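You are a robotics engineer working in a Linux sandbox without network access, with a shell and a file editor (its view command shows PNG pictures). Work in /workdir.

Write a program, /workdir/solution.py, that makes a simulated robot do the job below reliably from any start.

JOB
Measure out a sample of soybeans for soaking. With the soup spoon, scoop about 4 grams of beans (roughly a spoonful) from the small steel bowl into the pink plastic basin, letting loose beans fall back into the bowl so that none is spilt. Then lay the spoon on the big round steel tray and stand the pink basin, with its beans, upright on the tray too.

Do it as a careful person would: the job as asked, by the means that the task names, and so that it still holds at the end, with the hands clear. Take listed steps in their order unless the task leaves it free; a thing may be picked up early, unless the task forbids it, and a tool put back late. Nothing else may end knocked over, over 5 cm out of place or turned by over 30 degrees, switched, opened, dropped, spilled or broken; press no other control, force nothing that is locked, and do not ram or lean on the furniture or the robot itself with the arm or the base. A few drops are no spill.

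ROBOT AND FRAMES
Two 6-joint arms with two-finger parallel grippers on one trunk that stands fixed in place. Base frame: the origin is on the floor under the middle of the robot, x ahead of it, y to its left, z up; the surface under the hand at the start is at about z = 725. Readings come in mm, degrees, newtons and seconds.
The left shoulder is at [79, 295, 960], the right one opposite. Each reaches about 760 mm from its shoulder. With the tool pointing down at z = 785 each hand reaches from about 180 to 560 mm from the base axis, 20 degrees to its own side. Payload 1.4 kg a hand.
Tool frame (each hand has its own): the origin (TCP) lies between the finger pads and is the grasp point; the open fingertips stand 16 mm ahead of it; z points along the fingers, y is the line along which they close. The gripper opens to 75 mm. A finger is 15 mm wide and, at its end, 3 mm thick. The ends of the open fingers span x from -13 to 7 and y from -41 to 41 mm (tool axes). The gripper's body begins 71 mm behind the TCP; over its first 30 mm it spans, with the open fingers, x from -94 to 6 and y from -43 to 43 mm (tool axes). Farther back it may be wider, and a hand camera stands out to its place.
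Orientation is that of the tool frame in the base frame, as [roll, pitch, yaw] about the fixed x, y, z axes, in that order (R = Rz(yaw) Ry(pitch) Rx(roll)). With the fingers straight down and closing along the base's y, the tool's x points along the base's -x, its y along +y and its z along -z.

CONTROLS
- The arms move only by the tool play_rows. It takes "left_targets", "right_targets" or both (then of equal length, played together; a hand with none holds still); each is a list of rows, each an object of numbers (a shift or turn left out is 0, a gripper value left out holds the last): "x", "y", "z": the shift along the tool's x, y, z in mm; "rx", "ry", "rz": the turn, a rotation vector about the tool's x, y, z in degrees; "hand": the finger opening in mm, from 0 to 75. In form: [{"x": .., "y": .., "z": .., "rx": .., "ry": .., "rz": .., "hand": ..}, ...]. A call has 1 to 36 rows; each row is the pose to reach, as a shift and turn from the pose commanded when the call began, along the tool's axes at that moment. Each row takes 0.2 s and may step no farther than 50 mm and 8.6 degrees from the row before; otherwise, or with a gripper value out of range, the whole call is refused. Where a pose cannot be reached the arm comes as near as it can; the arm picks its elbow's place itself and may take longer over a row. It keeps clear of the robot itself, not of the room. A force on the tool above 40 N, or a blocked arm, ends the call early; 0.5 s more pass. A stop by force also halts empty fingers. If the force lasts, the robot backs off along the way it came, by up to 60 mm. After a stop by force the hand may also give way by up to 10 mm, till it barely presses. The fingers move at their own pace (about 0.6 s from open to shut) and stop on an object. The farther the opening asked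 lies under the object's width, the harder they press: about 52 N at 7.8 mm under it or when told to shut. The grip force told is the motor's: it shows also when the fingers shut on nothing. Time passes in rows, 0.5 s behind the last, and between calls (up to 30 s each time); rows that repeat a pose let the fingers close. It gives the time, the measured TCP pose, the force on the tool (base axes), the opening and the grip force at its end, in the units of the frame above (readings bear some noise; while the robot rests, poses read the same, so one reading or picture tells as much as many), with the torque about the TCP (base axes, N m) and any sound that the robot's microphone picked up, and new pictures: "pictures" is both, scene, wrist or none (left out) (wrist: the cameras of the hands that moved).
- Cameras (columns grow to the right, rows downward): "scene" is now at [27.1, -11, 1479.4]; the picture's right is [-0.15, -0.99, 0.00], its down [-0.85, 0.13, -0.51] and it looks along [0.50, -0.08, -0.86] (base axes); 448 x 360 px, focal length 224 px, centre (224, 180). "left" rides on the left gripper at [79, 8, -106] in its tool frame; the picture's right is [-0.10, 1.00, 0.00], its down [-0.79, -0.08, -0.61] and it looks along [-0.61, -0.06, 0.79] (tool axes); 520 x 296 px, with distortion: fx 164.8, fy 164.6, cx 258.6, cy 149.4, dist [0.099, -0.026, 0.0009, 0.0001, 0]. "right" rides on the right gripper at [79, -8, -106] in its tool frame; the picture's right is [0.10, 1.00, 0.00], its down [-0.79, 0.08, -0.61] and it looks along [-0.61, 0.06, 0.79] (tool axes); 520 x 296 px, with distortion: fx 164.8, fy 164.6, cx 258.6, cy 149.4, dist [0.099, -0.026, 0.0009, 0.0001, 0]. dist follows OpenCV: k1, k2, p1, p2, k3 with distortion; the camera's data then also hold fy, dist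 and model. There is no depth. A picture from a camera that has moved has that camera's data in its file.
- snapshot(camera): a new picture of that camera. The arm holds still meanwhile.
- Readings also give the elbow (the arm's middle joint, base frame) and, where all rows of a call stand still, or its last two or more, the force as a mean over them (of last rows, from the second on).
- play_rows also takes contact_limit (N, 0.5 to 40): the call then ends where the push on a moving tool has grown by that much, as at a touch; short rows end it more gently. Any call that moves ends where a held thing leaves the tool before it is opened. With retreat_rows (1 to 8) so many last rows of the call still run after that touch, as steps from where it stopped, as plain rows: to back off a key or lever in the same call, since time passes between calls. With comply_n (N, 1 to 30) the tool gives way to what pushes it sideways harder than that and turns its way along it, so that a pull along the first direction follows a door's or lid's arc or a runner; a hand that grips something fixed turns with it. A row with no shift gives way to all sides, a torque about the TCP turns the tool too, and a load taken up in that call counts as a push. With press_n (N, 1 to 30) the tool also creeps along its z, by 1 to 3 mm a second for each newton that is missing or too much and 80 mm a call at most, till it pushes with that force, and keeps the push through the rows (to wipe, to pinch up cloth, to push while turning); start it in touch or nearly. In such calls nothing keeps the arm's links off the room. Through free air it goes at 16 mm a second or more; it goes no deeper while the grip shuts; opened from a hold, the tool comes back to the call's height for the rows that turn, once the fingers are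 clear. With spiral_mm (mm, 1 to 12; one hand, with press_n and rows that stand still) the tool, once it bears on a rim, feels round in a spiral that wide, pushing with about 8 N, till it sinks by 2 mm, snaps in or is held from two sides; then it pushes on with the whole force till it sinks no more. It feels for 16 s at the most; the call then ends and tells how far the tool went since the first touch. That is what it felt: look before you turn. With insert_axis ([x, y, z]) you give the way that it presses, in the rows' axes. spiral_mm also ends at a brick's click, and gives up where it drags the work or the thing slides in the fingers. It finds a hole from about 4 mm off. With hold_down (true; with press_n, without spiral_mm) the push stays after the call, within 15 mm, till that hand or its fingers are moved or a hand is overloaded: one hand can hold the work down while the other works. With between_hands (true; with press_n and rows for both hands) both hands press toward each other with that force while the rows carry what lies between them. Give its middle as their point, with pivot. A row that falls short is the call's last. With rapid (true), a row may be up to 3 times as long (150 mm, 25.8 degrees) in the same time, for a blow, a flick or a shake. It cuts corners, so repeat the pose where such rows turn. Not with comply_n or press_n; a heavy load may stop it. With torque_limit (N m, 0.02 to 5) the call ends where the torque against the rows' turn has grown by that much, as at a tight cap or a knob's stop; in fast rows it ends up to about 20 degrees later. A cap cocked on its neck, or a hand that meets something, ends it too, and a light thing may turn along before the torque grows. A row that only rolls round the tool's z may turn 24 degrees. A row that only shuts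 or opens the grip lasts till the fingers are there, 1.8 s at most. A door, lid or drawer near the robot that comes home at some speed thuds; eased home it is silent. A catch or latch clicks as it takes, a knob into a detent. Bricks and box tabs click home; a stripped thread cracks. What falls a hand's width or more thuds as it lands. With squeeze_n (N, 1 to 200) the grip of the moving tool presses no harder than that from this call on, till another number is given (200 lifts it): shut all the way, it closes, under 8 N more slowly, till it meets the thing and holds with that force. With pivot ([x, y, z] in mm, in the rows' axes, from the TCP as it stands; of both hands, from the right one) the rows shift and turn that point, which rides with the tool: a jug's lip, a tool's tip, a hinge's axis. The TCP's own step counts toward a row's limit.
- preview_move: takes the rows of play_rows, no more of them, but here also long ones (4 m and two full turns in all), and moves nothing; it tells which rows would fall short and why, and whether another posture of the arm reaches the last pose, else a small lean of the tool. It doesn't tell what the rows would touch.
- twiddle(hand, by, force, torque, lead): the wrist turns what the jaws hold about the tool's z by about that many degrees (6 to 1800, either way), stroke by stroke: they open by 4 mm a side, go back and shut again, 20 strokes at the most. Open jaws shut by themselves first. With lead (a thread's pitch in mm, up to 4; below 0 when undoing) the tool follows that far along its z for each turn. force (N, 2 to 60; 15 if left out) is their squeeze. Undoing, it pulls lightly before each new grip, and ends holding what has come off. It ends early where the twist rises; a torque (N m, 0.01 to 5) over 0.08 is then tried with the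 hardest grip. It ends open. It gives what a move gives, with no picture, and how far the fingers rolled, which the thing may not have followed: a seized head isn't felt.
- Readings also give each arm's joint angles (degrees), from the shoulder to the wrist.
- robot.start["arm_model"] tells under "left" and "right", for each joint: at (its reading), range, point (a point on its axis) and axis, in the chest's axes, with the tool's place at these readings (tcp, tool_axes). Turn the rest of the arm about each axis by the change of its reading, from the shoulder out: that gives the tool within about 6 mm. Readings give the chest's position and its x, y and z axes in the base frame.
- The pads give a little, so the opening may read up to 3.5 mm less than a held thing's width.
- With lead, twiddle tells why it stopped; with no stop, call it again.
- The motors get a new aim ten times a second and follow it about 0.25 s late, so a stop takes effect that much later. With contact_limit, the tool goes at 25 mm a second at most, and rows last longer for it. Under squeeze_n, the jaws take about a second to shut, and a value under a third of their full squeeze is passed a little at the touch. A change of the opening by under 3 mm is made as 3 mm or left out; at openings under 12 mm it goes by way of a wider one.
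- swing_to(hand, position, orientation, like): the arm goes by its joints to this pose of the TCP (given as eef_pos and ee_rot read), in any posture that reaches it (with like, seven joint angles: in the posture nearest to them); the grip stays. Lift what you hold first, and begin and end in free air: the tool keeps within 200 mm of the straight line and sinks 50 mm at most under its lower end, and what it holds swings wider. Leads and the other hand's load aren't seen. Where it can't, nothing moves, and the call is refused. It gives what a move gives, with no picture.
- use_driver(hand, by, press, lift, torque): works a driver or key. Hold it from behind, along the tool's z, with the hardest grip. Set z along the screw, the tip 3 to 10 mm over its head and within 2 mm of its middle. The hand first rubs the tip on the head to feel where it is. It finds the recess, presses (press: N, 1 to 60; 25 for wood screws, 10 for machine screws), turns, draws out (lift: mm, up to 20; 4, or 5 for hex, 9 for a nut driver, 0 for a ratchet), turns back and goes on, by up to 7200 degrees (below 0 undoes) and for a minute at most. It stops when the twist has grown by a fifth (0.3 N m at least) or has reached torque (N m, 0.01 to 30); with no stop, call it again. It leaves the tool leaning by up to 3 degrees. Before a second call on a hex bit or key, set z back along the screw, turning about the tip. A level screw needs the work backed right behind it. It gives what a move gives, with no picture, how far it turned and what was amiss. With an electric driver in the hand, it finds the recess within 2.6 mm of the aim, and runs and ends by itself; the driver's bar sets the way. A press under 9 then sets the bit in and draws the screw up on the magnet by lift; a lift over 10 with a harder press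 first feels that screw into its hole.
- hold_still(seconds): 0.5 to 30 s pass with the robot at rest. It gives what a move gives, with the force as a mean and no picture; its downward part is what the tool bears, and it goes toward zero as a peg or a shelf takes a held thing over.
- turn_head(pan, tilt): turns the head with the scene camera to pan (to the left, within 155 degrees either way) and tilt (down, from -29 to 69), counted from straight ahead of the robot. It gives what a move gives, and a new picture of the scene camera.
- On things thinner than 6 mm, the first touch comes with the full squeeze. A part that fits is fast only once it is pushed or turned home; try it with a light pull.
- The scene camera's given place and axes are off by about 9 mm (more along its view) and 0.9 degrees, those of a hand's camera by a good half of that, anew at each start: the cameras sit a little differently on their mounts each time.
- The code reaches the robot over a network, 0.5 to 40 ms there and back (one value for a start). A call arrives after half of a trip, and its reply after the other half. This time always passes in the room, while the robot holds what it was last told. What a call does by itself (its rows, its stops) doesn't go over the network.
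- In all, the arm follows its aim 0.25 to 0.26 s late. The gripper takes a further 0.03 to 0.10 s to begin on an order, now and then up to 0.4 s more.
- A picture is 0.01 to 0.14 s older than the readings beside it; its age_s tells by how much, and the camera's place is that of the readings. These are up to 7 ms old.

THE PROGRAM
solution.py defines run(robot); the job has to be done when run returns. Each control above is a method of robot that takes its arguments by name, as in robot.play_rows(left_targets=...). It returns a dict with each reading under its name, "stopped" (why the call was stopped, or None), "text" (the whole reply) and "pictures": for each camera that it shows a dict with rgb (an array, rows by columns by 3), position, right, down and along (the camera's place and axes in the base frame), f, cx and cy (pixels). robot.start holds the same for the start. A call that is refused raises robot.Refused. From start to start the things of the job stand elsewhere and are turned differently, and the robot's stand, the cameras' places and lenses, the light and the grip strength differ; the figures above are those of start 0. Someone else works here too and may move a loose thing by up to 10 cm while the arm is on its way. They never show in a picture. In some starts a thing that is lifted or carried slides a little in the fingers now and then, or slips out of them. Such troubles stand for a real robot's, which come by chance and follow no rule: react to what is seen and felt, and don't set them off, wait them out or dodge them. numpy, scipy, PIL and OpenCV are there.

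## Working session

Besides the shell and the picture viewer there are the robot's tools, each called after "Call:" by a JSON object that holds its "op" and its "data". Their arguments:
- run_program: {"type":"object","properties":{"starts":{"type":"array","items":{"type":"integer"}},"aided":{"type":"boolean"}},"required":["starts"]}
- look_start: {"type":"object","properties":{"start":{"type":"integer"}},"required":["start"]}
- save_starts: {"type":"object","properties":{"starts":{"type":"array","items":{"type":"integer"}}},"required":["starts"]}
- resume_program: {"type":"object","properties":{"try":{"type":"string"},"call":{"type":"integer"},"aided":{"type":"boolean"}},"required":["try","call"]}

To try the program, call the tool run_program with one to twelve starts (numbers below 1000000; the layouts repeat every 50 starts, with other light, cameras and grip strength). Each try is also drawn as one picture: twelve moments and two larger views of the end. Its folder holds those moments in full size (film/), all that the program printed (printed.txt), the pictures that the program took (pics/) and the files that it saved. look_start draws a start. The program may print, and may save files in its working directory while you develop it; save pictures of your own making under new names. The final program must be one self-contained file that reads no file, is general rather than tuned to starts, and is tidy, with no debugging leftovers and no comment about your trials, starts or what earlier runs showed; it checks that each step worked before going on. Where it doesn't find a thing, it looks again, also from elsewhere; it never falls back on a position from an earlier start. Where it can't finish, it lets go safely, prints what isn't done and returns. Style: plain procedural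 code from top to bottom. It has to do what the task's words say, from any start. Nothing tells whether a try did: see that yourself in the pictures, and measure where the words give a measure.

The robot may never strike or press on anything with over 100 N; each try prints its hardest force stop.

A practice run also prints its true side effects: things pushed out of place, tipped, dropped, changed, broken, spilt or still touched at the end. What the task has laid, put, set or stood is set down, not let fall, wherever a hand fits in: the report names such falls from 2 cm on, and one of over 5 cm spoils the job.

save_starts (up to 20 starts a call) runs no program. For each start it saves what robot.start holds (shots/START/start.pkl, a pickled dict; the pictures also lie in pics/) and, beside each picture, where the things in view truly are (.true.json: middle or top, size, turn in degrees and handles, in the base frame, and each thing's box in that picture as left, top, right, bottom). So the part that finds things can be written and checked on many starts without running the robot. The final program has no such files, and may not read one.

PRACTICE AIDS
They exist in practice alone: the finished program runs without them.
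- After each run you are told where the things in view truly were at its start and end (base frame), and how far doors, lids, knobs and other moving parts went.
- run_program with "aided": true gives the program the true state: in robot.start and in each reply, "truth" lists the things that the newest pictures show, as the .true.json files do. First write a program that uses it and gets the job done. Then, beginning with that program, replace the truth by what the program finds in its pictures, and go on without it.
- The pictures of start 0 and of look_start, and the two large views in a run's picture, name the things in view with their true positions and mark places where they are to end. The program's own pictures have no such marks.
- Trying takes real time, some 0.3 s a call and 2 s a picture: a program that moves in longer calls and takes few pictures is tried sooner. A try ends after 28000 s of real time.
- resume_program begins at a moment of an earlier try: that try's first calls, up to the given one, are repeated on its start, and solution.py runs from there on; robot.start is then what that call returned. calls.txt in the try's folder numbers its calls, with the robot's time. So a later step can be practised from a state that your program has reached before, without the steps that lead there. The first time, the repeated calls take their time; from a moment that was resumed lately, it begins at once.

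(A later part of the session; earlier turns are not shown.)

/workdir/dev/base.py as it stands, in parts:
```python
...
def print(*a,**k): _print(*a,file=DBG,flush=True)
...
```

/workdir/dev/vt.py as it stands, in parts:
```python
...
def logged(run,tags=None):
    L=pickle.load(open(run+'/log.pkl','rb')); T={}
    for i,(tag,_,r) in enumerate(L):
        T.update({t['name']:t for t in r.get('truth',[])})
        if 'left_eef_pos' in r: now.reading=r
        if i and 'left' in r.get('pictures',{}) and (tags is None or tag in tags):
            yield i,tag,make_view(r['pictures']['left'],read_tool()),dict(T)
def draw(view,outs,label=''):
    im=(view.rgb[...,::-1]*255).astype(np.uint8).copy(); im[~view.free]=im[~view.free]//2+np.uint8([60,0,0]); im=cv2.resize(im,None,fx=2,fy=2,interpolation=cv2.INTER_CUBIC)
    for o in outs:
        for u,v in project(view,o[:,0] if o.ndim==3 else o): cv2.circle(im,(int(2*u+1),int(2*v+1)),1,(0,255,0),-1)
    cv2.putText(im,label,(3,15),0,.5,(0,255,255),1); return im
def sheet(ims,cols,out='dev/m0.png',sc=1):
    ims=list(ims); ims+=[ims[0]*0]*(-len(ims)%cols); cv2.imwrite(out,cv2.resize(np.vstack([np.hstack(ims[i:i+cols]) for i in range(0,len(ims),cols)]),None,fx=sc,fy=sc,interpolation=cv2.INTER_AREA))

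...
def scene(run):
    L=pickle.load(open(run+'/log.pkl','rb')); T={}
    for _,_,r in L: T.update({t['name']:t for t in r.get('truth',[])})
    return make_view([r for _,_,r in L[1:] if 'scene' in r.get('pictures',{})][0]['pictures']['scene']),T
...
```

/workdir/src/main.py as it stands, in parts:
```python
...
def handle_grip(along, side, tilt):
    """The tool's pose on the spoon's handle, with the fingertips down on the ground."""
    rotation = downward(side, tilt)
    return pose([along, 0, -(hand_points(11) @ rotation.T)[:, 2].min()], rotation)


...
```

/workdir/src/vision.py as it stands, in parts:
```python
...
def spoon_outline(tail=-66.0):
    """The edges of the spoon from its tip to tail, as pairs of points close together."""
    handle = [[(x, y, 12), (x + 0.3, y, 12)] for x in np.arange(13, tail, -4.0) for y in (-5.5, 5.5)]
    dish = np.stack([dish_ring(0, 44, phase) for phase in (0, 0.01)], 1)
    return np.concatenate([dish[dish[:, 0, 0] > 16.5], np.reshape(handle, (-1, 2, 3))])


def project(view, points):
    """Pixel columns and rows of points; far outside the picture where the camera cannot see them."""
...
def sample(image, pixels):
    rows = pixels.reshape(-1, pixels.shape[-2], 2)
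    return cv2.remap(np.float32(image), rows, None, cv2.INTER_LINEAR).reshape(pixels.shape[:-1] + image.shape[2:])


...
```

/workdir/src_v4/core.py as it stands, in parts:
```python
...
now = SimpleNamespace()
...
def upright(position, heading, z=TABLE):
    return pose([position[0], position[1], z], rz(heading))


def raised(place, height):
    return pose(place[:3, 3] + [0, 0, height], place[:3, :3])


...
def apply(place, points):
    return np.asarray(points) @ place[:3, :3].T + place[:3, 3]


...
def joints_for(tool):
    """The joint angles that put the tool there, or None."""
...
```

```bash
cd /workdir; for d in runs/034_*; do echo "== $d"; grep -E "^(INJECT|LANDED|TAKEN|GRIP|DRAW|SPOT|RECOVER|   confirm)" $d/dbg.txt | sed -E "s/'name': 'soup spoon', //; s/'size'[^]]*\], //; s/'box'[^]]*\],? ?//" | grep -v "RECOVER the held" | uniq | cut -c1-200 | awk '/^INJECT/{n=NR} {a[NR]=$0} END{for(i=n;i<=NR&&i<n+12;i++)print a[i]}'; grep -c TAKEN $d/dbg.txt; done
```

```text
== runs/034_start331
INJECT 4 3 [487.1 255.9 837.7]
LANDED 4 {'centre': [489.0, 260.0, 731.0], 'yaw': 165.0, 'tilt': 0, 'foot_top_z': [725.0, 738.0]} {'basin': [-102.0, 14.0, 8.0], 'bowl': [20.0, 218.0, 10.0]}
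GRIP [-30.    0.   18.5] 0.0 -1.1261538766877521
RECOVER there is no room to take the spoon
LANDED 4 {'centre': [489.0, 260.0, 731.0], 'yaw': 165.0, 'tilt': 0, 'foot_top_z': [725.0, 738.0]} {'basin': [-102.0, 17.0, 7.0], 'bowl': [20.0, 218.0, 10.0]}
GRIP [-30.    0.   18.5] 0.0 -1.7970054486224285
RECOVER there is no room to take the spoon
LANDED 4 {'centre': [489.0, 260.0, 731.0], 'yaw': 165.0, 'tilt': 0, 'foot_top_z': [725.0, 738.0]} {'basin': [-103.0, 17.0, 7.0], 'bowl': [20.0, 218.0, 10.0]}
GRIP [-30.    0.   18.5] 0.0 -1.5312943240916326
RECOVER there is no room to take the spoon
LANDED 4 {'centre': [489.0, 260.0, 731.0], 'yaw': 165.0, 'tilt': 0, 'foot_top_z': [725.0, 738.0]} {'basin': [-102.0, 16.0, 8.0], 'bowl': [20.0, 218.0, 10.0]}
GRIP [-30.    0.   18.5] 0.0 -1.388482110007942
4
== runs/034_start335
INJECT 2 25 [530.1 323.8 895.2]
LANDED 2 {'centre': [542.0, 263.0, 731.0], 'yaw': -133.0, 'tilt': 0, 'foot_top_z': [725.0, 738.0]} {'basin': [-122.0, -22.0, 41.0], 'bowl': [16.0, 210.0, 40.0]}
GRIP [-10.    0.   17.1] 0.0 3.7546312431176574
   confirm [542.1 261.1 713.1 134.6] 0.69 0.95
GRIP [-10.    0.   17.1] 0.0 18.177600170667457
   confirm [543.1 260.9 712.7 134.9] 0.71 0.88
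GRIP [-10.    0.   17.1] 0.0 17.975104151056073
   confirm [543.5 260.9 712.9 135. ] 0.71 0.87
GRIP [-10.    0.   17.1] 0.0 16.870416527293465
   confirm [542.6 261.1 713.8 135.1] 0.67 0.85
GRIP [-10.    0.   17.1] 0.0 19.68129565756983
   confirm [542.  261.1 713.6 134.5] 0.69 0.95
2
== runs/034_start336
INJECT 5 7 [445.8 278.3 844.5]
LANDED 5 {'centre': [437.0, 292.0, 731.0], 'yaw': -68.0, 'tilt': 0, 'foot_top_z': [725.0, 738.0]} {'basin': [-129.0, 108.0, 23.0], 'bowl': [96.0, 144.0, -8.0]}
GRIP [-10.    0.   17.1] 0.0 32.36307969385405
   confirm [ 435.8  285.7  721.3 -158.5] 0.66 1.00
SPOT [440. 250. 725.] -90.00000000000001
GRIP [-25.    0.   18.9] 0.0 63.3099778980077
   confirm [435.7 250.1 723.8 -90.9] 0.69 0.99
TAKEN 5
RECOVER there is no free place to turn the spoon
LANDED 5 {'centre': [237.0, 478.0, 935.0], 'yaw': -53.0, 'tilt': 25, 'foot_top_z': [900.0, 970.0]} {'basin': [-338.0, 298.0, 223.0], 'bowl': [-104.0, 330.0, 196.0]}
TAKEN 5
7
== runs/034_start337
INJECT 5 18 [499.6 225.4 826.9]
LANDED 5 {'centre': [502.0, 244.0, 731.0], 'yaw': -109.0, 'tilt': 0, 'foot_top_z': [725.0, 738.0]} {'basin': [-120.0, 1.0, 5.0], 'bowl': [29.0, 195.0, 0.0]}
GRIP [-10.    0.   17.1] 0.0 -10.581363153693019
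RECOVER there is no room to take the spoon
LANDED 5 {'centre': [502.0, 244.0, 731.0], 'yaw': -109.0, 'tilt': 0, 'foot_top_z': [725.0, 738.0]} {'basin': [-120.0, 1.0, 5.0], 'bowl': [29.0, 195.0, 0.0]}
GRIP [-10.    0.   17.1] 0.0 -10.581363153693019
RECOVER there is no room to take the spoon
LANDED 5 {'centre': [502.0, 244.0, 731.0], 'yaw': -109.0, 'tilt': 0, 'foot_top_z': [725.0, 738.0]} {'basin': [-120.0, 1.0, 5.0], 'bowl': [29.0, 195.0, 0.0]}
GRIP [-10.    0.   17.1] 0.0 -10.581363153693019
RECOVER there is no room to take the spoon
LANDED 5 {'centre': [502.0, 244.0, 731.0], 'yaw': -109.0, 'tilt': 0, 'foot_top_z': [725.0, 738.0]} {'basin': [-120.0, 1.0, 5.0], 'bowl': [29.0, 195.0, 0.0]}
GRIP [-10.    0.   17.1] 0.0 -10.581363153693019
5
== runs/034_start339
INJECT 1 13 [456.8 199.2 838.4]
LANDED 1 {'centre': [459.0, 186.0, 731.0], 'yaw': -117.0, 'tilt': 0, 'foot_top_z': [725.0, 738.0]} {'basin': [18.0, -118.0, 6.0], 'bowl': [-38.0, 97.0, 1.0]}
GRIP [-10.    0.   18.5] 180.0 -13.1367162558169
RECOVER there is no room to take the spoon
LANDED 1 {'centre': [459.0, 186.0, 731.0], 'yaw': -117.0, 'tilt': 0, 'foot_top_z': [725.0, 738.0]} {'basin': [-9.0, -128.0, 12.0], 'bowl': [-38.0, 97.0, 1.0]}
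GRIP [-10.    0.   18.5] 180.0 -13.814450031410232
RECOVER there is no room to take the spoon
LANDED 1 {'centre': [459.0, 186.0, 731.0], 'yaw': -117.0, 'tilt': 0, 'foot_top_z': [725.0, 738.0]} {'basin': [-9.0, -129.0, 13.0], 'bowl': [-38.0, 97.0, 1.0]}
   confirm [403.9 250.9 729.4 -70.1] 0.46 1.00
GRIP [-10.    0.   18.5] 180.0 -18.94308347138675
RECOVER there is no room to take the spoon
LANDED 1 {'centre': [459.0, 186.0, 731.0], 'yaw': -117.0, 'tilt': 0, 'foot_top_z': [725.0, 738.0]} {'basin': [-8.0, -130.0, 11.0], 'bowl': [-38.0, 97.0, 1.0]}
1
== runs/034_start340
INJECT 2 20 [510.4 196.9 829.7]
LANDED 2 {'centre': [512.0, 188.0, 731.0], 'yaw': -167.0, 'tilt': 0, 'foot_top_z': [725.0, 738.0]} {'basin': [-72.0, -82.0, 15.0], 'bowl': [40.0, 93.0, 12.0]}
   confirm [436.3  42.8 726.7  -0.9] 0.21 1.00
GRIP [-10.    0.   17.1] 0.0 -15.610430170332897
RECOVER there is no room to take the spoon
LANDED 2 {'centre': [512.0, 188.0, 731.0], 'yaw': -167.0, 'tilt': 0, 'foot_top_z': [725.0, 738.0]} {'basin': [-69.0, -81.0, 9.0], 'bowl': [44.0, 100.0, 12.0]}
GRIP [-10.    0.   17.1] 0.0 -16.82022642947222
RECOVER there is no room to take the spoon
LANDED 2 {'centre': [512.0, 188.0, 731.0], 'yaw': -167.0, 'tilt': 0, 'foot_top_z': [725.0, 738.0]} {'basin': [-69.0, -79.0, 11.0], 'bowl': [44.0, 100.0, 12.0]}
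GRIP [-10.    0.   17.1] 0.0 -16.406888569459277
RECOVER there is no room to take the spoon
LANDED 2 {'centre': [512.0, 188.0, 731.0], 'yaw': -167.0, 'tilt': 0, 'foot_top_z': [725.0, 738.0]} {'basin': [-68.0, -80.0, 10.0], 'bowl': [44.0, 100.0, 12.0]}
2
== runs/034_start341
INJECT 1 14 [492.7 196.5 872. ]
LANDED 1 {'centre': [444.0, 163.0, 731.0], 'yaw': 177.0, 'tilt': 0, 'foot_top_z': [725.0, 738.0]} {'basin': [-63.0, -98.0, 6.0], 'bowl': [37.0, 114.0, 6.0]}
   confirm [444.4 252.4 724.5 -98.6] 0.35 1.00
GRIP [-10.    0.   18.5] 180.0 -23.578128600068453
RECOVER there is no room to take the spoon
LANDED 1 {'centre': [444.0, 163.0, 731.0], 'yaw': 177.0, 'tilt': 0, 'foot_top_z': [725.0, 738.0]} {'basin': [-82.0, -108.0, 11.0], 'bowl': [37.0, 114.0, 6.0]}
   confirm [438.  173.9 727.7  84. ] 0.39 1.00
GRIP [-10.    0.   17.1] 180.0 8.395266730237381
   confirm [442.7 178.3 722.7  86.2] 0.23 0.75
GRIP [-10.    0.   17.1] 180.0 8.395266730237381
   confirm [441.8 128.6 749.7  89.2] 0.22 0.70
GRIP [-10.    0.   17.1] 180.0 8.395266730237381
1
== runs/034_start343
INJECT 1 34 [496.  332.2 841.1]
LANDED 1 {'centre': [495.0, 328.0, 731.0], 'yaw': 165.0, 'tilt': 0, 'foot_top_z': [725.0, 738.0]} {'basin': [-106.0, 14.0, 6.0], 'bowl': [18.0, 217.0, 6.0]}
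GRIP [-30.    0.   18.5] 0.0 -7.603354046707977
RECOVER there is no room to take the spoon
LANDED 1 {'centre': [495.0, 328.0, 731.0], 'yaw': 165.0, 'tilt': 0, 'foot_top_z': [725.0, 738.0]} {'basin': [-100.0, 25.0, 13.0], 'bowl': [18.0, 217.0, 6.0]}
GRIP [-30.    0.   18.5] 0.0 -7.603354046707977
RECOVER there is no room to take the spoon
LANDED 1 {'centre': [495.0, 328.0, 731.0], 'yaw': 165.0, 'tilt': 0, 'foot_top_z': [725.0, 738.0]} {'basin': [-98.0, 25.0, 14.0], 'bowl': [18.0, 217.0, 6.0]}
GRIP [-30.    0.   18.5] 0.0 -7.603354046707977
RECOVER there is no room to take the spoon
LANDED 1 {'centre': [495.0, 328.0, 731.0], 'yaw': 165.0, 'tilt': 0, 'foot_top_z': [725.0, 738.0]} {'basin': [-99.0, 26.0, 15.0], 'bowl': [18.0, 217.0, 6.0]}
GRIP [-30.    0.   18.5] 0.0 -7.603354046707977
1
== runs/034_start344
INJECT 1 10 [432.9 220.  822.2]
LANDED 1 {'centre': [421.0, 241.0, 731.0], 'yaw': -94.0, 'tilt': 0, 'foot_top_z': [725.0, 738.0]} {'basin': [-110.0, 76.0, 8.0], 'bowl': [56.0, 210.0, 6.0]}
GRIP [-10.    0.   17.1] 0.0 -2.8343915743148784
RECOVER there is no room to take the spoon
LANDED 1 {'centre': [421.0, 241.0, 731.0], 'yaw': -94.0, 'tilt': 0, 'foot_top_z': [725.0, 738.0]} {'basin': [-110.0, 76.0, 8.0], 'bowl': [56.0, 210.0, 6.0]}
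GRIP [-10.    0.   17.1] 0.0 -3.916335704403693
RECOVER there is no room to take the spoon
LANDED 1 {'centre': [421.0, 241.0, 731.0], 'yaw': -94.0, 'tilt': 0, 'foot_top_z': [725.0, 738.0]} {'basin': [-110.0, 76.0, 8.0], 'bowl': [56.0, 210.0, 6.0]}
GRIP [-10.    0.   17.1] 0.0 -6.691164264746632
RECOVER there is no room to take the spoon
LANDED 1 {'centre': [421.0, 241.0, 731.0], 'yaw': -94.0, 'tilt': 0, 'foot_top_z': [725.0, 738.0]} {'basin': [-110.0, 76.0, 8.0], 'bowl': [56.0, 210.0, 6.0]}
GRIP [-10.    0.   17.1] 0.0 -6.761311316961056
1
== runs/034_start345
INJECT 3 5 [460.7 277.1 869.7]
LANDED 3 {'centre': [464.0, 259.0, 731.0], 'yaw': -177.0, 'tilt': 0, 'foot_top_z': [725.0, 738.0]} {'basin': [-90.0, 15.0, -24.0], 'bowl': [54.0, 196.0, -32.0]}
GRIP [-10.    0.   18.5] 180.0 -17.087915044035555
RECOVER there is no room to take the spoon
LANDED 3 {'centre': [464.0, 259.0, 731.0], 'yaw': -177.0, 'tilt': 0, 'foot_top_z': [725.0, 738.0]} {'basin': [-104.0, 4.0, -4.0], 'bowl': [54.0, 196.0, -32.0]}
GRIP [-10.    0.   18.5] 180.0 -17.012056494481946
RECOVER there is no room to take the spoon
LANDED 3 {'centre': [464.0, 259.0, 731.0], 'yaw': -177.0, 'tilt': 0, 'foot_top_z': [725.0, 738.0]} {'basin': [-105.0, 4.0, -2.0], 'bowl': [54.0, 196.0, -32.0]}
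GRIP [-10.    0.   18.5] 180.0 -17.00721627175259
RECOVER there is no room to take the spoon
LANDED 3 {'centre': [464.0, 259.0, 731.0], 'yaw': -177.0, 'tilt': 0, 'foot_top_z': [725.0, 738.0]} {'basin': [-106.0, 4.0, -2.0], 'bowl': [54.0, 196.0, -32.0]}
GRIP [-10.    0.   18.5] 180.0 -16.828754809715015
3
```

```bash
cd /workdir; cat > dev/t41.py <<'EOF'
exec(open('dev/vt.py').read())
ims=[]
for run in sorted(glob.glob('runs/034_*')):
    if '336' in run: continue
    L=list(logged(run,('hover','near')))
    i,tag,v,T=L[-1]; s=T['soup spoon']
    ims.append(draw(v,[apply(upright(s['centre'],s['yaw']-90),spoon_outline())[::4]],f'{run[-3:]} {i} {tag}'))
sheet(ims,3,sc=0.62)
EOF
python3 -W ignore dev/t41.py; sed -n '/^INJECT 2/,$p' runs/034_start335/dbg.txt | grep -v want | cut -c1-160 | sed -n 20,60p
```

```text
[115] snapshot near t=None p=None F=None w=None
   round bowl [551.5 -61.4 723.3] 0.21 0.49 0.84
   round basin [689.1 289.8 693.3] 0.16 0.60 0.39
   confirm [542.1 261.1 713.1 134.6] 0.69 0.95
[116] play_rows grasp t=162.6 p=[556.7, 220.7, 775.5] F=[-5.3, -0.9, 0.2] w=33.9
[117] play_rows grasp t=164.0 p=[556.3, 217.1, 762.5] F=[-6.2, 0.6, 1.4] w=33.9
[118] play_rows grasp t=165.3 p=[556.2, 216.7, 762.5] F=[-1.8, 0.1, 1.1] w=0.0
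[119] play_rows grasp t=166.7 p=[556.2, 216.7, 762.4] F=[-2.9, 1.2, 2.2] w=33.9
[120] play_rows grasp t=168.2 p=[557.1, 254.1, 841.7] F=[1.8, -0.7, -2.3] w=33.9
[121] play_rows hover t=170.6 p=[510.1, 270.6, 866.1] F=[4.2, 1.7, -1.2] w=33.9
[122] snapshot hover t=None p=None F=None w=None
   spoon [536.  259.7 716.9 137.2] 0.57
GRIP [-10.    0.   17.1] 0.0 18.177600170667457
[123] play_rows near t=174.6 p=[552.5, 241.6, 833.6] F=[-9.1, 1.0, -0.6] w=33.9
[124] play_rows near t=175.8 p=[552.0, 219.2, 781.9] F=[0.8, -0.1, 1.3] w=33.9
[125] snapshot near t=None p=None F=None w=None
   confirm [543.1 260.9 712.7 134.9] 0.71 0.88
[126] play_rows grasp t=177.7 p=[556.1, 222.4, 774.3] F=[3.0, -0.6, 0.3] w=33.9
[127] play_rows grasp t=179.1 p=[557.3, 218.7, 762.2] F=[-1.4, 0.7, 2.1] w=33.9
[128] play_rows grasp t=180.4 p=[556.0, 217.3, 760.5] F=[-0.9, 1.2, 1.4] w=0.0
[129] play_rows grasp t=181.9 p=[555.7, 217.5, 760.0] F=[0.2, 0.6, 1.5] w=33.9
[130] play_rows grasp t=183.5 p=[557.4, 255.3, 841.7] F=[4.0, -0.6, -1.9] w=33.9
[131] play_rows hover t=185.9 p=[510.3, 270.1, 864.8] F=[9.0, 2.0, -0.6] w=33.9
[132] snapshot hover t=None p=None F=None w=None
   spoon [536.3 259.7 717.9 137.2] 0.57
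GRIP [-10.    0.   17.1] 0.0 17.975104151056073
[133] play_rows near t=190.0 p=[553.2, 243.1, 833.6] F=[3.1, 0.0, 0.4] w=33.9
[134] play_rows near t=191.2 p=[552.1, 220.3, 780.9] F=[-1.5, 0.9, 1.5] w=33.9
[135] snapshot near t=None p=None F=None w=None
   confirm [543.5 260.9 712.9 135. ] 0.71 0.87
[136] play_rows grasp t=193.2 p=[556.1, 223.8, 775.1] F=[-9.8, -1.4, 2.1] w=33.9
[137] play_rows grasp t=194.6 p=[557.8, 219.6, 762.7] F=[0.3, 1.9, 2.6] w=33.9
[138] play_rows grasp t=195.9 p=[557.8, 218.5, 762.4] F=[-1.4, 0.5, 1.9] w=0.0
[139] play_rows grasp t=197.3 p=[556.0, 217.8, 759.8] F=[1.6, 0.8, 0.3] w=33.9
[140] play_rows grasp t=198.8 p=[557.6, 255.1, 841.3] F=[-2.6, -0.7, -2.4] w=33.9
[141] play_rows hover t=201.2 p=[512.3, 271.1, 867.0] F=[7.8, 1.7, 0.1] w=33.9
[142] snapshot hover t=None p=None F=None w=None
   spoon [538.3 258.2 712.9 138.2] 0.53
GRIP [-10.    0.   17.1] 0.0 16.870416527293465
[143] play_rows near t=205.0 p=[555.9, 241.9, 833.6] F=[-6.9, -0.7, 0.5] w=33.9
[144] play_rows near t=206.2 p=[555.0, 219.5, 781.6] F=[0.3, 1.6, 2.2] w=33.9
```

View /workdir/dev/m0.png

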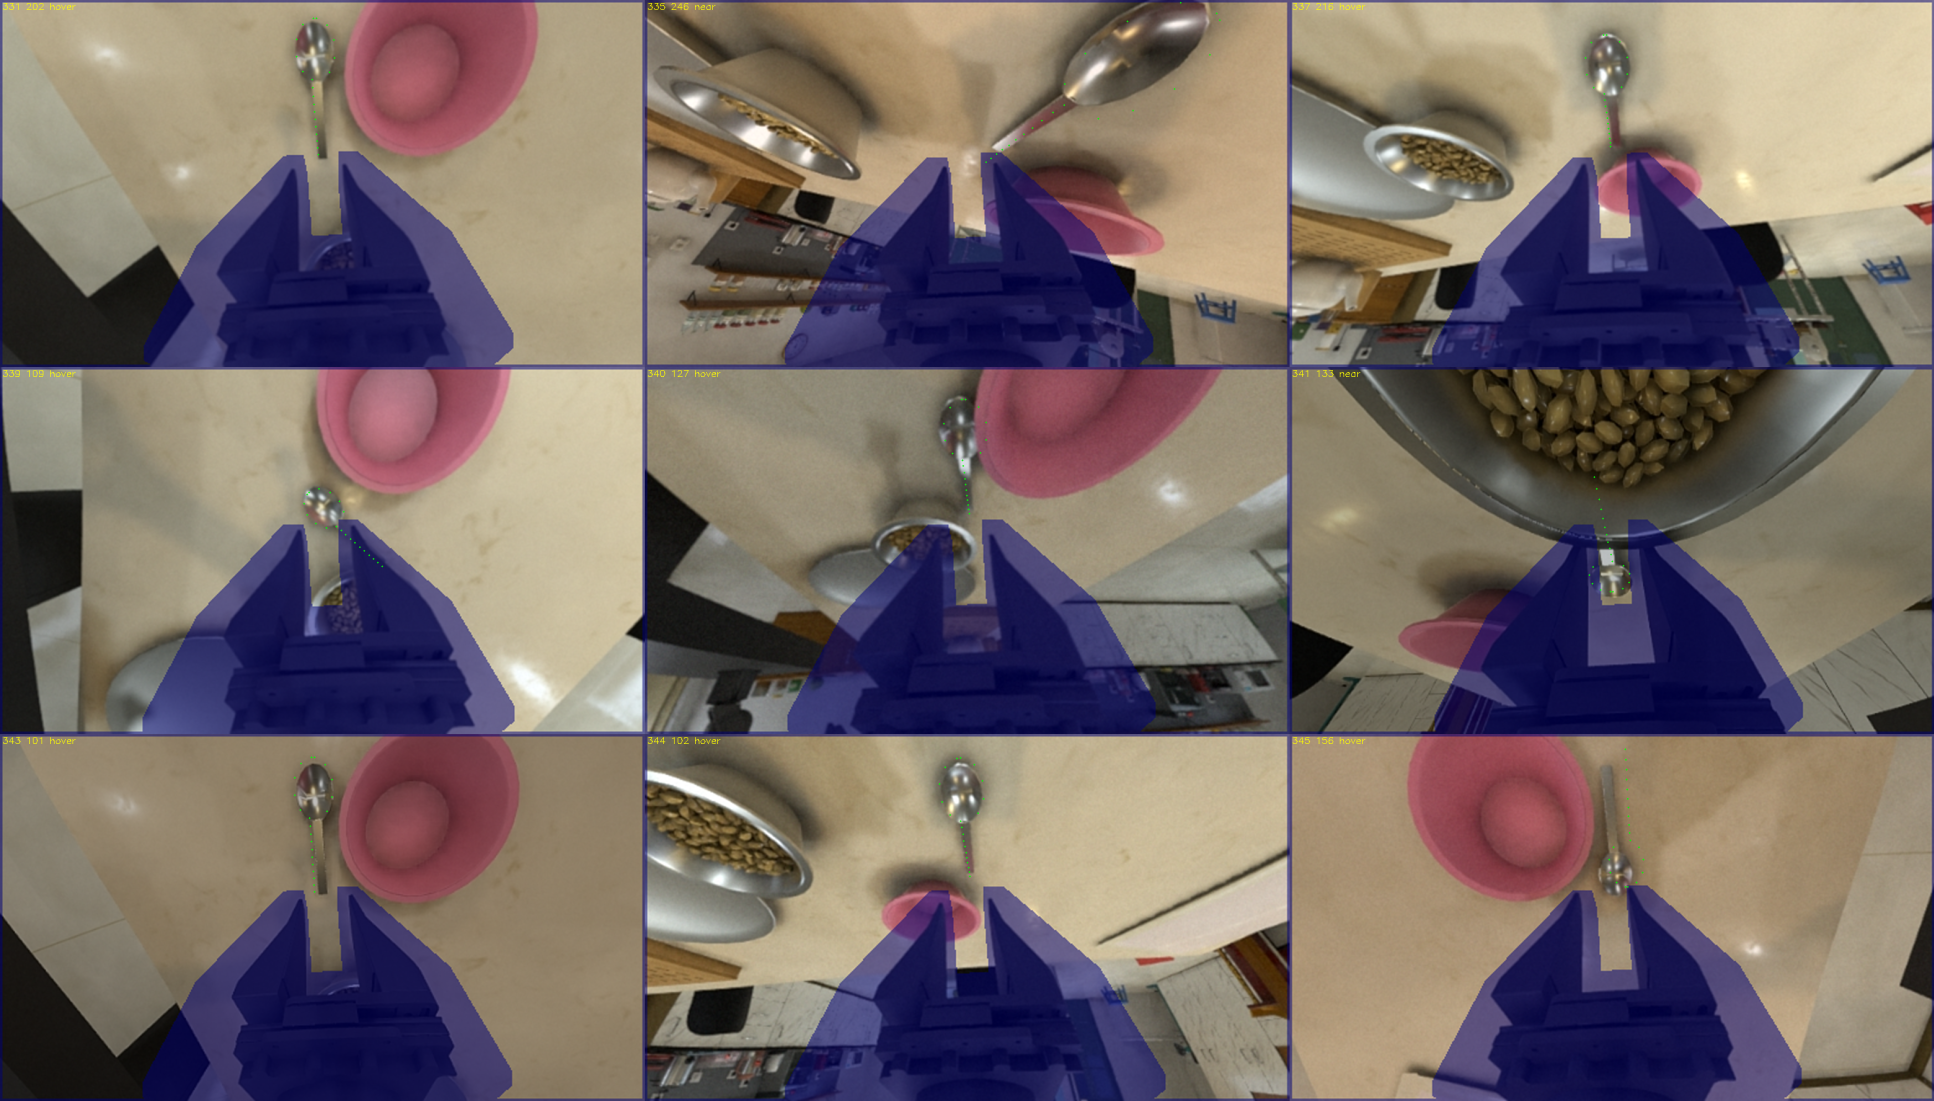

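```bash
cd /workdir; python3 -W ignore - <<'EOF'
exec(open('dev/vt.py').read())
L=pickle.load(open('runs/034_start335/log.pkl','rb'))
for i in (121,123,124,126,127): 
    r=L[i][2]; print(i,L[i][0],r['left_eef_pos'],r['left_ee_rot'],r['left_joint angles']); print('   ',[l for l in r['text'].split('\n') if not l.startswith(("left_","right_","chest","head","time_s"))])
now.places={}; now.held=None
exec(open('src/main.py').read())
sp=upright([536,259.7],137.2); g=handle_grip(-10,0,0)
for h in (80,24,0): print(h,joints_for(raised(sp@g,h)))
print(L[0][2]['arm_model']['left'])
EOF
sed -n '/^\[123\]/,/^\[127\]/p' runs/034_start335/dbg.txt | cut -c1-250
grep -h "^GRIP" runs/02[789]*/dbg.txt runs/03[01]*/dbg.txt | awk '{print int($NF)}' | sort -n | uniq -c | head -20
```

```text
121 hover [510.1, 270.6, 866.1] [-157.3, 20.9, 176.4] [-4.6, 37.0, 0.0, 84.0, 41.5, 64.6, -8.5]
    ["left joints allow a turn about the tool's z of: [110.0, -130.0]"]
123 near [552.5, 241.6, 833.6] [-157.4, 20.7, 179.0] [-0.7, 47.5, 0.0, 73.8, 38.6, 66.8, -1.7]
    ["left joints allow a turn about the tool's z of: [120.0, -120.0]"]
124 near [552.0, 219.2, 781.9] [-157.6, 21.1, 178.2] [2.0, 51.9, 0.0, 78.4, 28.6, 67.6, 0.2]
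    ["left joints allow a turn about the tool's z of: [120.0, -120.0]"]
126 grasp [556.1, 222.4, 774.3] [-158.1, 21.4, 176.3] [1.7, 53.8, 0.0, 76.5, 29.0, 67.4, -2.0]
    ["left joints allow a turn about the tool's z of: [120.0, -120.0]"]
127 grasp [557.3, 218.7, 762.2] [-157.9, 21.8, 176.3] [2.1, 55.2, 0.0, 77.1, 26.5, 67.4, -1.5]
    ["left joints allow a turn about the tool's z of: [120.0, -120.0]"]
80 [  8.5  71.   29.2  79.8  90.  -34.3]
24 [  8.5  72.3  39.4  68.3  90.  -34.3]
0 [  8.5  74.3  40.9  64.8  90.  -34.3]
{'at': [14.73, 12.28, 0.0, 101.98, 66.43, 90.32, 14.73], 'range': [[-148.0, 173.0], [-88.0, 118.0], [0.0, 0.0], [2.0, 175.0], [-88.0, 88.0], [2.0, 178.0], [-118.0, 118.0]], 'point': [[60.0, 300.0, -40.9], [79.3, 294.9, 0.0], [79.3, 294.9, 0.0], [133.6, 280.6, 258.0], [373.5, 217.5, 212.0], [410.8, 207.7, 137.5], [372.3, 218.1, 102.7]], 'axis': [[0.0, 0.0, -1.0], [0.2543, 0.9671, 0.0], [0.0, 0.0, 0.0], [0.2543, 0.9671, 0.0], [0.2543, 0.9671, 0.0], [0.9671, -0.2543, -0.012], [0.0102, -0.0085, 0.9999]], 'slides': [False, False, False, False, False, False, False], 'tcp': [327.0, 219.2, -27.8], 'tool_axes': [[-1.0, 0.0001, 0.0102], [0.0001, 1.0, 0.0085], [-0.0102, 0.0085, -0.9999]]}
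[123] play_rows near t=174.6 p=[552.5, 241.6, 833.6] F=[-9.1, 1.0, -0.6] w=33.9
   want [543.4 252.9 822.1] off [  9.1 -11.3  11.5]
[124] play_rows near t=175.8 p=[552.0, 219.2, 781.9] F=[0.8, -0.1, 1.3] w=33.9
   want [543.4 252.9 766.1] off [  8.6 -33.7  15.8]
[125] snapshot near t=None p=None F=None w=None
   confirm [543.1 260.9 712.7 134.9] 0.71 0.88
[126] play_rows grasp t=177.7 p=[556.1, 222.4, 774.3] F=[3.0, -0.6, 0.3] w=33.9
   want [550.2 253.8 762.1] off [  5.9 -31.4  12.2]
[127] play_rows grasp t=179.1 p=[557.3, 218.7, 762.2] F=[-1.4, 0.7, 2.1] w=33.9
      1 1
      1 4
      1 8
      1 11
      1 14
      1 16
      1 17
      1 19
      1 20
      1 23
      2 25
      1 26
      3 27
      1 29
      1 30
      6 31
      2 32
      1 33
      6 34
      5 35
```

```bash
cd /workdir; grep -E -B3 -A3 "TEXT" runs/034_start335/dbg.txt | cut -c1-420 | head -60; grep -n "off" runs/034_start335/dbg.txt | sed -n 40,75p; grep -l "short" runs/0[23]*/dbg.txt
```

```text
   want [434.6 143.6 728.9] off [ 0.1 -0.8  8.6]
[44] play_rows grasp t=55.2 p=[435.0, 142.7, 736.6] F=[-5.6, 0.8, 5.4] w=10.8
[45] play_rows grasp t=57.2 p=[434.8, 143.4, 818.9] F=[1.0, -0.2, -0.2] w=0.0 STOP stopped in row 5 (left hand): the held thing left the tool; the commanded pose is now the measured one
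   TEXT ['stopped in row 5 (left hand): the held thing left the tool; the commanded pose is now the measured one']
RECOVER stopped in row 5 (left hand): the held thing left the tool; the commanded pose is now the measured one
[46] play_rows recover t=58.6 p=[434.9, 143.5, 819.0] F=[-0.4, -0.5, -0.7] w=33.9
[47] play_rows recover t=59.5 p=[435.2, 144.4, 855.4] F=[-2.1, -0.9, -2.1] w=33.9
--
   round basin [664.5 285.  690.2] 0.54 0.80 1.00
TAKEN 1
[104] play_rows drop t=140.7 p=[503.1, 317.4, 883.0] F=[-0.2, -1.1, -0.5] w=0.0 STOP stopped in row 22 (left hand): the held thing left the tool; the commanded pose is now the measured one
   TEXT ['stopped in row 22 (left hand): the held thing left the tool; the commanded pose is now the measured one']
INJECT 2 25 [530.1 323.8 895.2]
RECOVER the held thing left the tool
[105] play_rows recover t=142.0 p=[503.1, 317.6, 883.0] F=[0.5, -0.4, 1.4] w=33.9
132:   want [430.9 150.8 728.9] off [ 1.4 -1.3  9.5]
135:   want [430.9 150.8 818.9] off [ 0.7 -0.9  0. ]
145:   want [472.3 253.1 859.4] off [-0.6  0.  -1.5]
147:   want [250. 480. 960.] off [-1.  -1.4  0.5]
154:   want [250. 480. 960.] off [ 1.1 -0.2  0.2]
158:   want [470.2 247.4 865.3] off [-1.9 -1.8 -0.9]
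163:   want [510.6 232.9 822.1] off [-1.1 -0.6 -0.5]
165:   want [510.6 232.9 766.1] off [-1.2  0.2 -0.9]
169:   want [522.1 233.  762.1] off [-0.  -0.1  0.3]
171:   want [522.1 233.  748.1] off [-1.4 -0.4 -0.9]
173:   want [522.1 233.  741.1] off [-2.4  0.1 -0.9]
175:   want [522.1 233.  734.1] off [-1.5  0.1  1.5]
177:   want [522.1 233.  727.1] off [-1.   0.6  8.6]
180:   want [522.1 233.  817.1] off [-0.8 -1.9 -2. ]
184:   want [493.2 287.5 826.8] off [-1.4 -1.1 -1.3]
186:   want [493.2 287.5 766.8] off [-1.3 -0.8 -1. ]
188:   want [493.2 287.5 752.8] off [-0.8 -0.5  0.2]
190:   want [493.2 287.5 745.8] off [-0.9 -0.5 -0.6]
192:   want [493.2 287.5 738.8] off [ 0.1 -0.5  4.2]
195:   want [493.2 287.5 818.8] off [-0.6 -0.6 -1. ]
198:   want [490.  351.2 846.9] off [-0.2  0.8  0.8]
204:   want [487.7 282.1 823.9] off [-0.3 -2.4 -1.6]
206:   want [487.7 282.1 767.9] off [-1.4  0.1 -0.7]
212:   want [490.6 290.3 763.9] off [-0.5 -0.7  0.7]
214:   want [490.6 290.3 749.9] off [-3.2 -1.5 -1.4]
216:   want [490.6 290.3 742.9] off [3.4 0.2 2. ]
218:   want [490.6 290.3 735.9] off [ 4.1 -0.3  8.7]
221:   want [490.6 290.3 825.9] off [-0.4 -1.  -1.4]
233:   want [530.1 323.8 925.2] off [-26.3   5.2 -17.6]
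235:   want [250. 480. 960.] off [ -64.2 -165.     0.9]
242:   want [250. 480. 960.] off [ -68.5 -163.5   -3.6]
246:   want [517.1 294.6 865.3] off [ -9.7 -16.5   0.2]
251:   want [539.4 255.7 822.1] off [  8.6 -14.6  11.1]
253:   want [539.4 255.7 766.1] off [  7.6 -36.9  15.1]
259:   want [549.1 253.9 762.1] off [  7.6 -33.2  13.4]
261:   want [549.1 253.9 748.1] off [  7.2 -36.8  14.4]
runs/027_start115/dbg.txt
runs/029_start115/dbg.txt
runs/029_start138/dbg.txt
runs/030_start147/dbg.txt
runs/032_start203/dbg.txt
```

```bash
cd /workdir; for r in 027_start115 029_start115 029_start138 030_start147 032_start203; do echo == $r; grep -m2 -B1 -A5 "short" runs/$r/dbg.txt | cut -c1-480; done; grep -h "off \[" runs/03[01]*/dbg.txt | sed 's/.*off \[//; s/\]//' | awk '{d=sqrt($1*$1+$2*$2); if(d>9) print int(d)}' | sort -n | uniq -c
```

```text
== 027_start115
[528] play_rows stand t=1037.3 p=[369.3, -203.9, 783.8] F=[0.9, -1.2, 0.3] w=33.5
   TEXT ["left hand out of reach, approached as far as the arm can: row 1 (row 1: the arm can't take that pose from this posture; short by 0.0 mm and 3.0 degrees)"]
[529] play_rows stand t=1039.4 p=[333.3, -162.0, 842.5] F=[2.8, -3.1, -1.8] w=33.5
   want [ 337.1 -166.5  846.2] off [-3.8  4.5 -3.7]
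[530] snapshot stood t=None p=None F=None w=None
   round tray [ 544.2 -257.7  718.2] 0.31 0.62 0.54
   round basin [ 473.  -287.   726.4] 0.36 0.51 0.71
== 029_start115
[104] play_rows stand t=196.0 p=[368.5, -204.0, 785.4] F=[1.8, -3.5, -0.8] w=34.3
   TEXT ["left hand out of reach, approached as far as the arm can: row 1 (row 1: the arm can't take that pose from this posture; short by 0.0 mm and 3.0 degrees)"]
[105] play_rows stand t=198.1 p=[338.0, -161.6, 842.3] F=[3.9, -3.3, -1.5] w=34.3
   want [ 338.2 -165.5  847.5] off [-0.2  3.9 -5.2]
[106] snapshot stood t=None p=None F=None w=None
   round tray [ 454.4 -204.6  749.2] 0.30 0.57 0.51
   round basin [ 401.7 -243.2  755.1] 0.37 0.72 0.80
== 029_start138
[84] play_rows survey t=191.5 p=[347.6, 377.8, 854.8] F=[1.5, -0.9, -2.7] w=10.4
   TEXT ['left hand out of reach, approached as far as the arm can: row 1 (row 1: joint 4 at its end (1 is at the shoulder); short by 15.0 mm and 3.0 degrees)', 'hardest press of base, trunk or arm so far: 47 N', 'stops so far: 11, the hardest at 40 N']
   want [250. 480. 960.] off [  97.6 -102.2 -105.2]
[85] snapshot survey t=None p=None F=None w=None
   round tray [ 424.  -120.7  725. ] 0.80 0.80 1.00
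   round bowl [489.5 108.6 725. ] 0.70 0.72 1.00
   round basin [579.  216.8 725. ] 0.04 0.19 1.00
[86] play_rows survey t=193.1 p=[334.2, 385.2, 854.6] F=[-0.5, 2.8, 1.4] w=10.4 STOP stopped in row 4 (left hand): the arm was blocked; the commanded pose is now the measured one
   TEXT ['left hand out of reach, approached as far as the arm can: row 4 (row 4: joint 5 at its end (1 is at the shoulder); short by 8.0 mm and 7.0 degrees)', 'the left forearm leant on something, up to 15 N', 'hardest press of base, trunk or arm so far: 47 N', 'stops so far: 12, the hardest at 40 N', 'stopped in row 4 (left hand): the arm was blocked; the commanded pose is now the measured one']
[87] play_rows lay t=194.1 p=[335.5, 378.8, 853.8] F=[1.0, 0.4, 0.1] w=10.4 STOP stopped in row 2 (left hand): the arm was blocked; the commanded pose is now the measured one
   TEXT ['the left forearm leant on something, up to 16 N', 'hardest press of base, trunk or arm so far: 47 N', 'stops so far: 13, the hardest at 40 N', 'stopped in row 2 (left hand): the arm was blocked; the commanded pose is now the measured one']
== 030_start147
[144] play_rows lay t=304.0 p=[442.1, -238.9, 770.2] F=[0.2, 1.2, -0.3] w=30.0
   TEXT ['left hand out of reach, approached as far as the arm can: row 1 (row 1: the arm is stretched; short by 0.0 mm and 4.0 degrees)']
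[145] play_rows lay t=305.3 p=[435.3, -225.8, 836.3] F=[2.6, -3.5, -2.3] w=30.0
   want [ 437.3 -229.4  835.9] off [-2.   3.6  0.4]
[146] play_rows hover t=306.7 p=[393.9, -190.0, 826.0] F=[4.5, -9.3, -2.0] w=34.0
   want [ 399.4 -195.9  835.1] off [-5.5  5.9 -9.1]
[147] snapshot hover t=None p=None F=None w=None
--
[171] play_rows stand t=342.3 p=[307.5, -254.6, 770.7] F=[2.3, -2.9, -0.1] w=34.3
   TEXT ["left hand out of reach, approached as far as the arm can: row 1 (row 1: the arm can't take that pose from this posture; short by 0.0 mm and 3.0 degrees)"]
[172] play_rows stand t=344.4 p=[285.4, -209.3, 832.5] F=[2.1, -6.2, -1.2] w=34.3
   want [ 292.9 -219.3  843.8] off [ -7.5  10.  -11.3]
[173] snapshot stood t=None p=None F=None w=None
   round tray [ 397.  -247.5  750.8] 0.29 0.55 0.58
   round basin [ 338.9 -293.9  751.7] 0.37 0.62 0.78
== 032_start203
[181] play_rows stand t=337.0 p=[272.7, 80.0, 766.6] F=[-2.0, 1.7, 2.4] w=10.2
   TEXT ["left hand out of reach, approached as far as the arm can: row 1 (row 1: the arm would meet the robot's body; short by 9.0 mm and 1.0 degrees)"]
   want [272.   80.8 759.8] off [ 0.7 -0.8  6.8]
[182] play_rows stand t=338.3 p=[273.0, 79.6, 766.3] F=[0.1, 0.5, 3.3] w=34.2
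[183] play_rows stand t=340.5 p=[254.5, 121.7, 837.5] F=[3.2, -3.6, -2.9] w=34.2
   want [252.1 124.9 829.7] off [ 2.4 -3.2  7.8]
[184] snapshot stood t=None p=None F=None w=None
      2 9
      3 10
      1 12
      1 22
```

```bash
cd /workdir; cat > dev/t42.py <<'EOF'
exec(open('dev/vt.py').read())
ims=[]
for run in ['034_start336','034_start335','034_start339','034_start344','034_start340','031_start204','031_start211','031_start216','030_start147']:
    v,T=scene('runs/'+run)
    x,y=np.meshgrid(np.arange(900,80,-3.),np.arange(800,-600,-3.),indexing='ij'); c=np.stack([x,y,x*0+725],-1)
    im=(sample(v.rgb,project(v,c))[...,::-1]*255).astype(np.uint8).copy()
    for yy in (0,300,400,500): cv2.line(im,((800-yy)//3,0),((800-yy)//3,300),(0,0,255),1)
    for xx in (200,600): cv2.line(im,(0,(900-xx)//3),(500,(900-xx)//3),(255,0,0),1)
    cv2.putText(im,run[-3:],(3,15),0,.5,(0,255,255),1); ims.append(im)
sheet(ims,3,sc=1.2)
EOF
python3 -W ignore dev/t42.py
```

```text
(no output)
```

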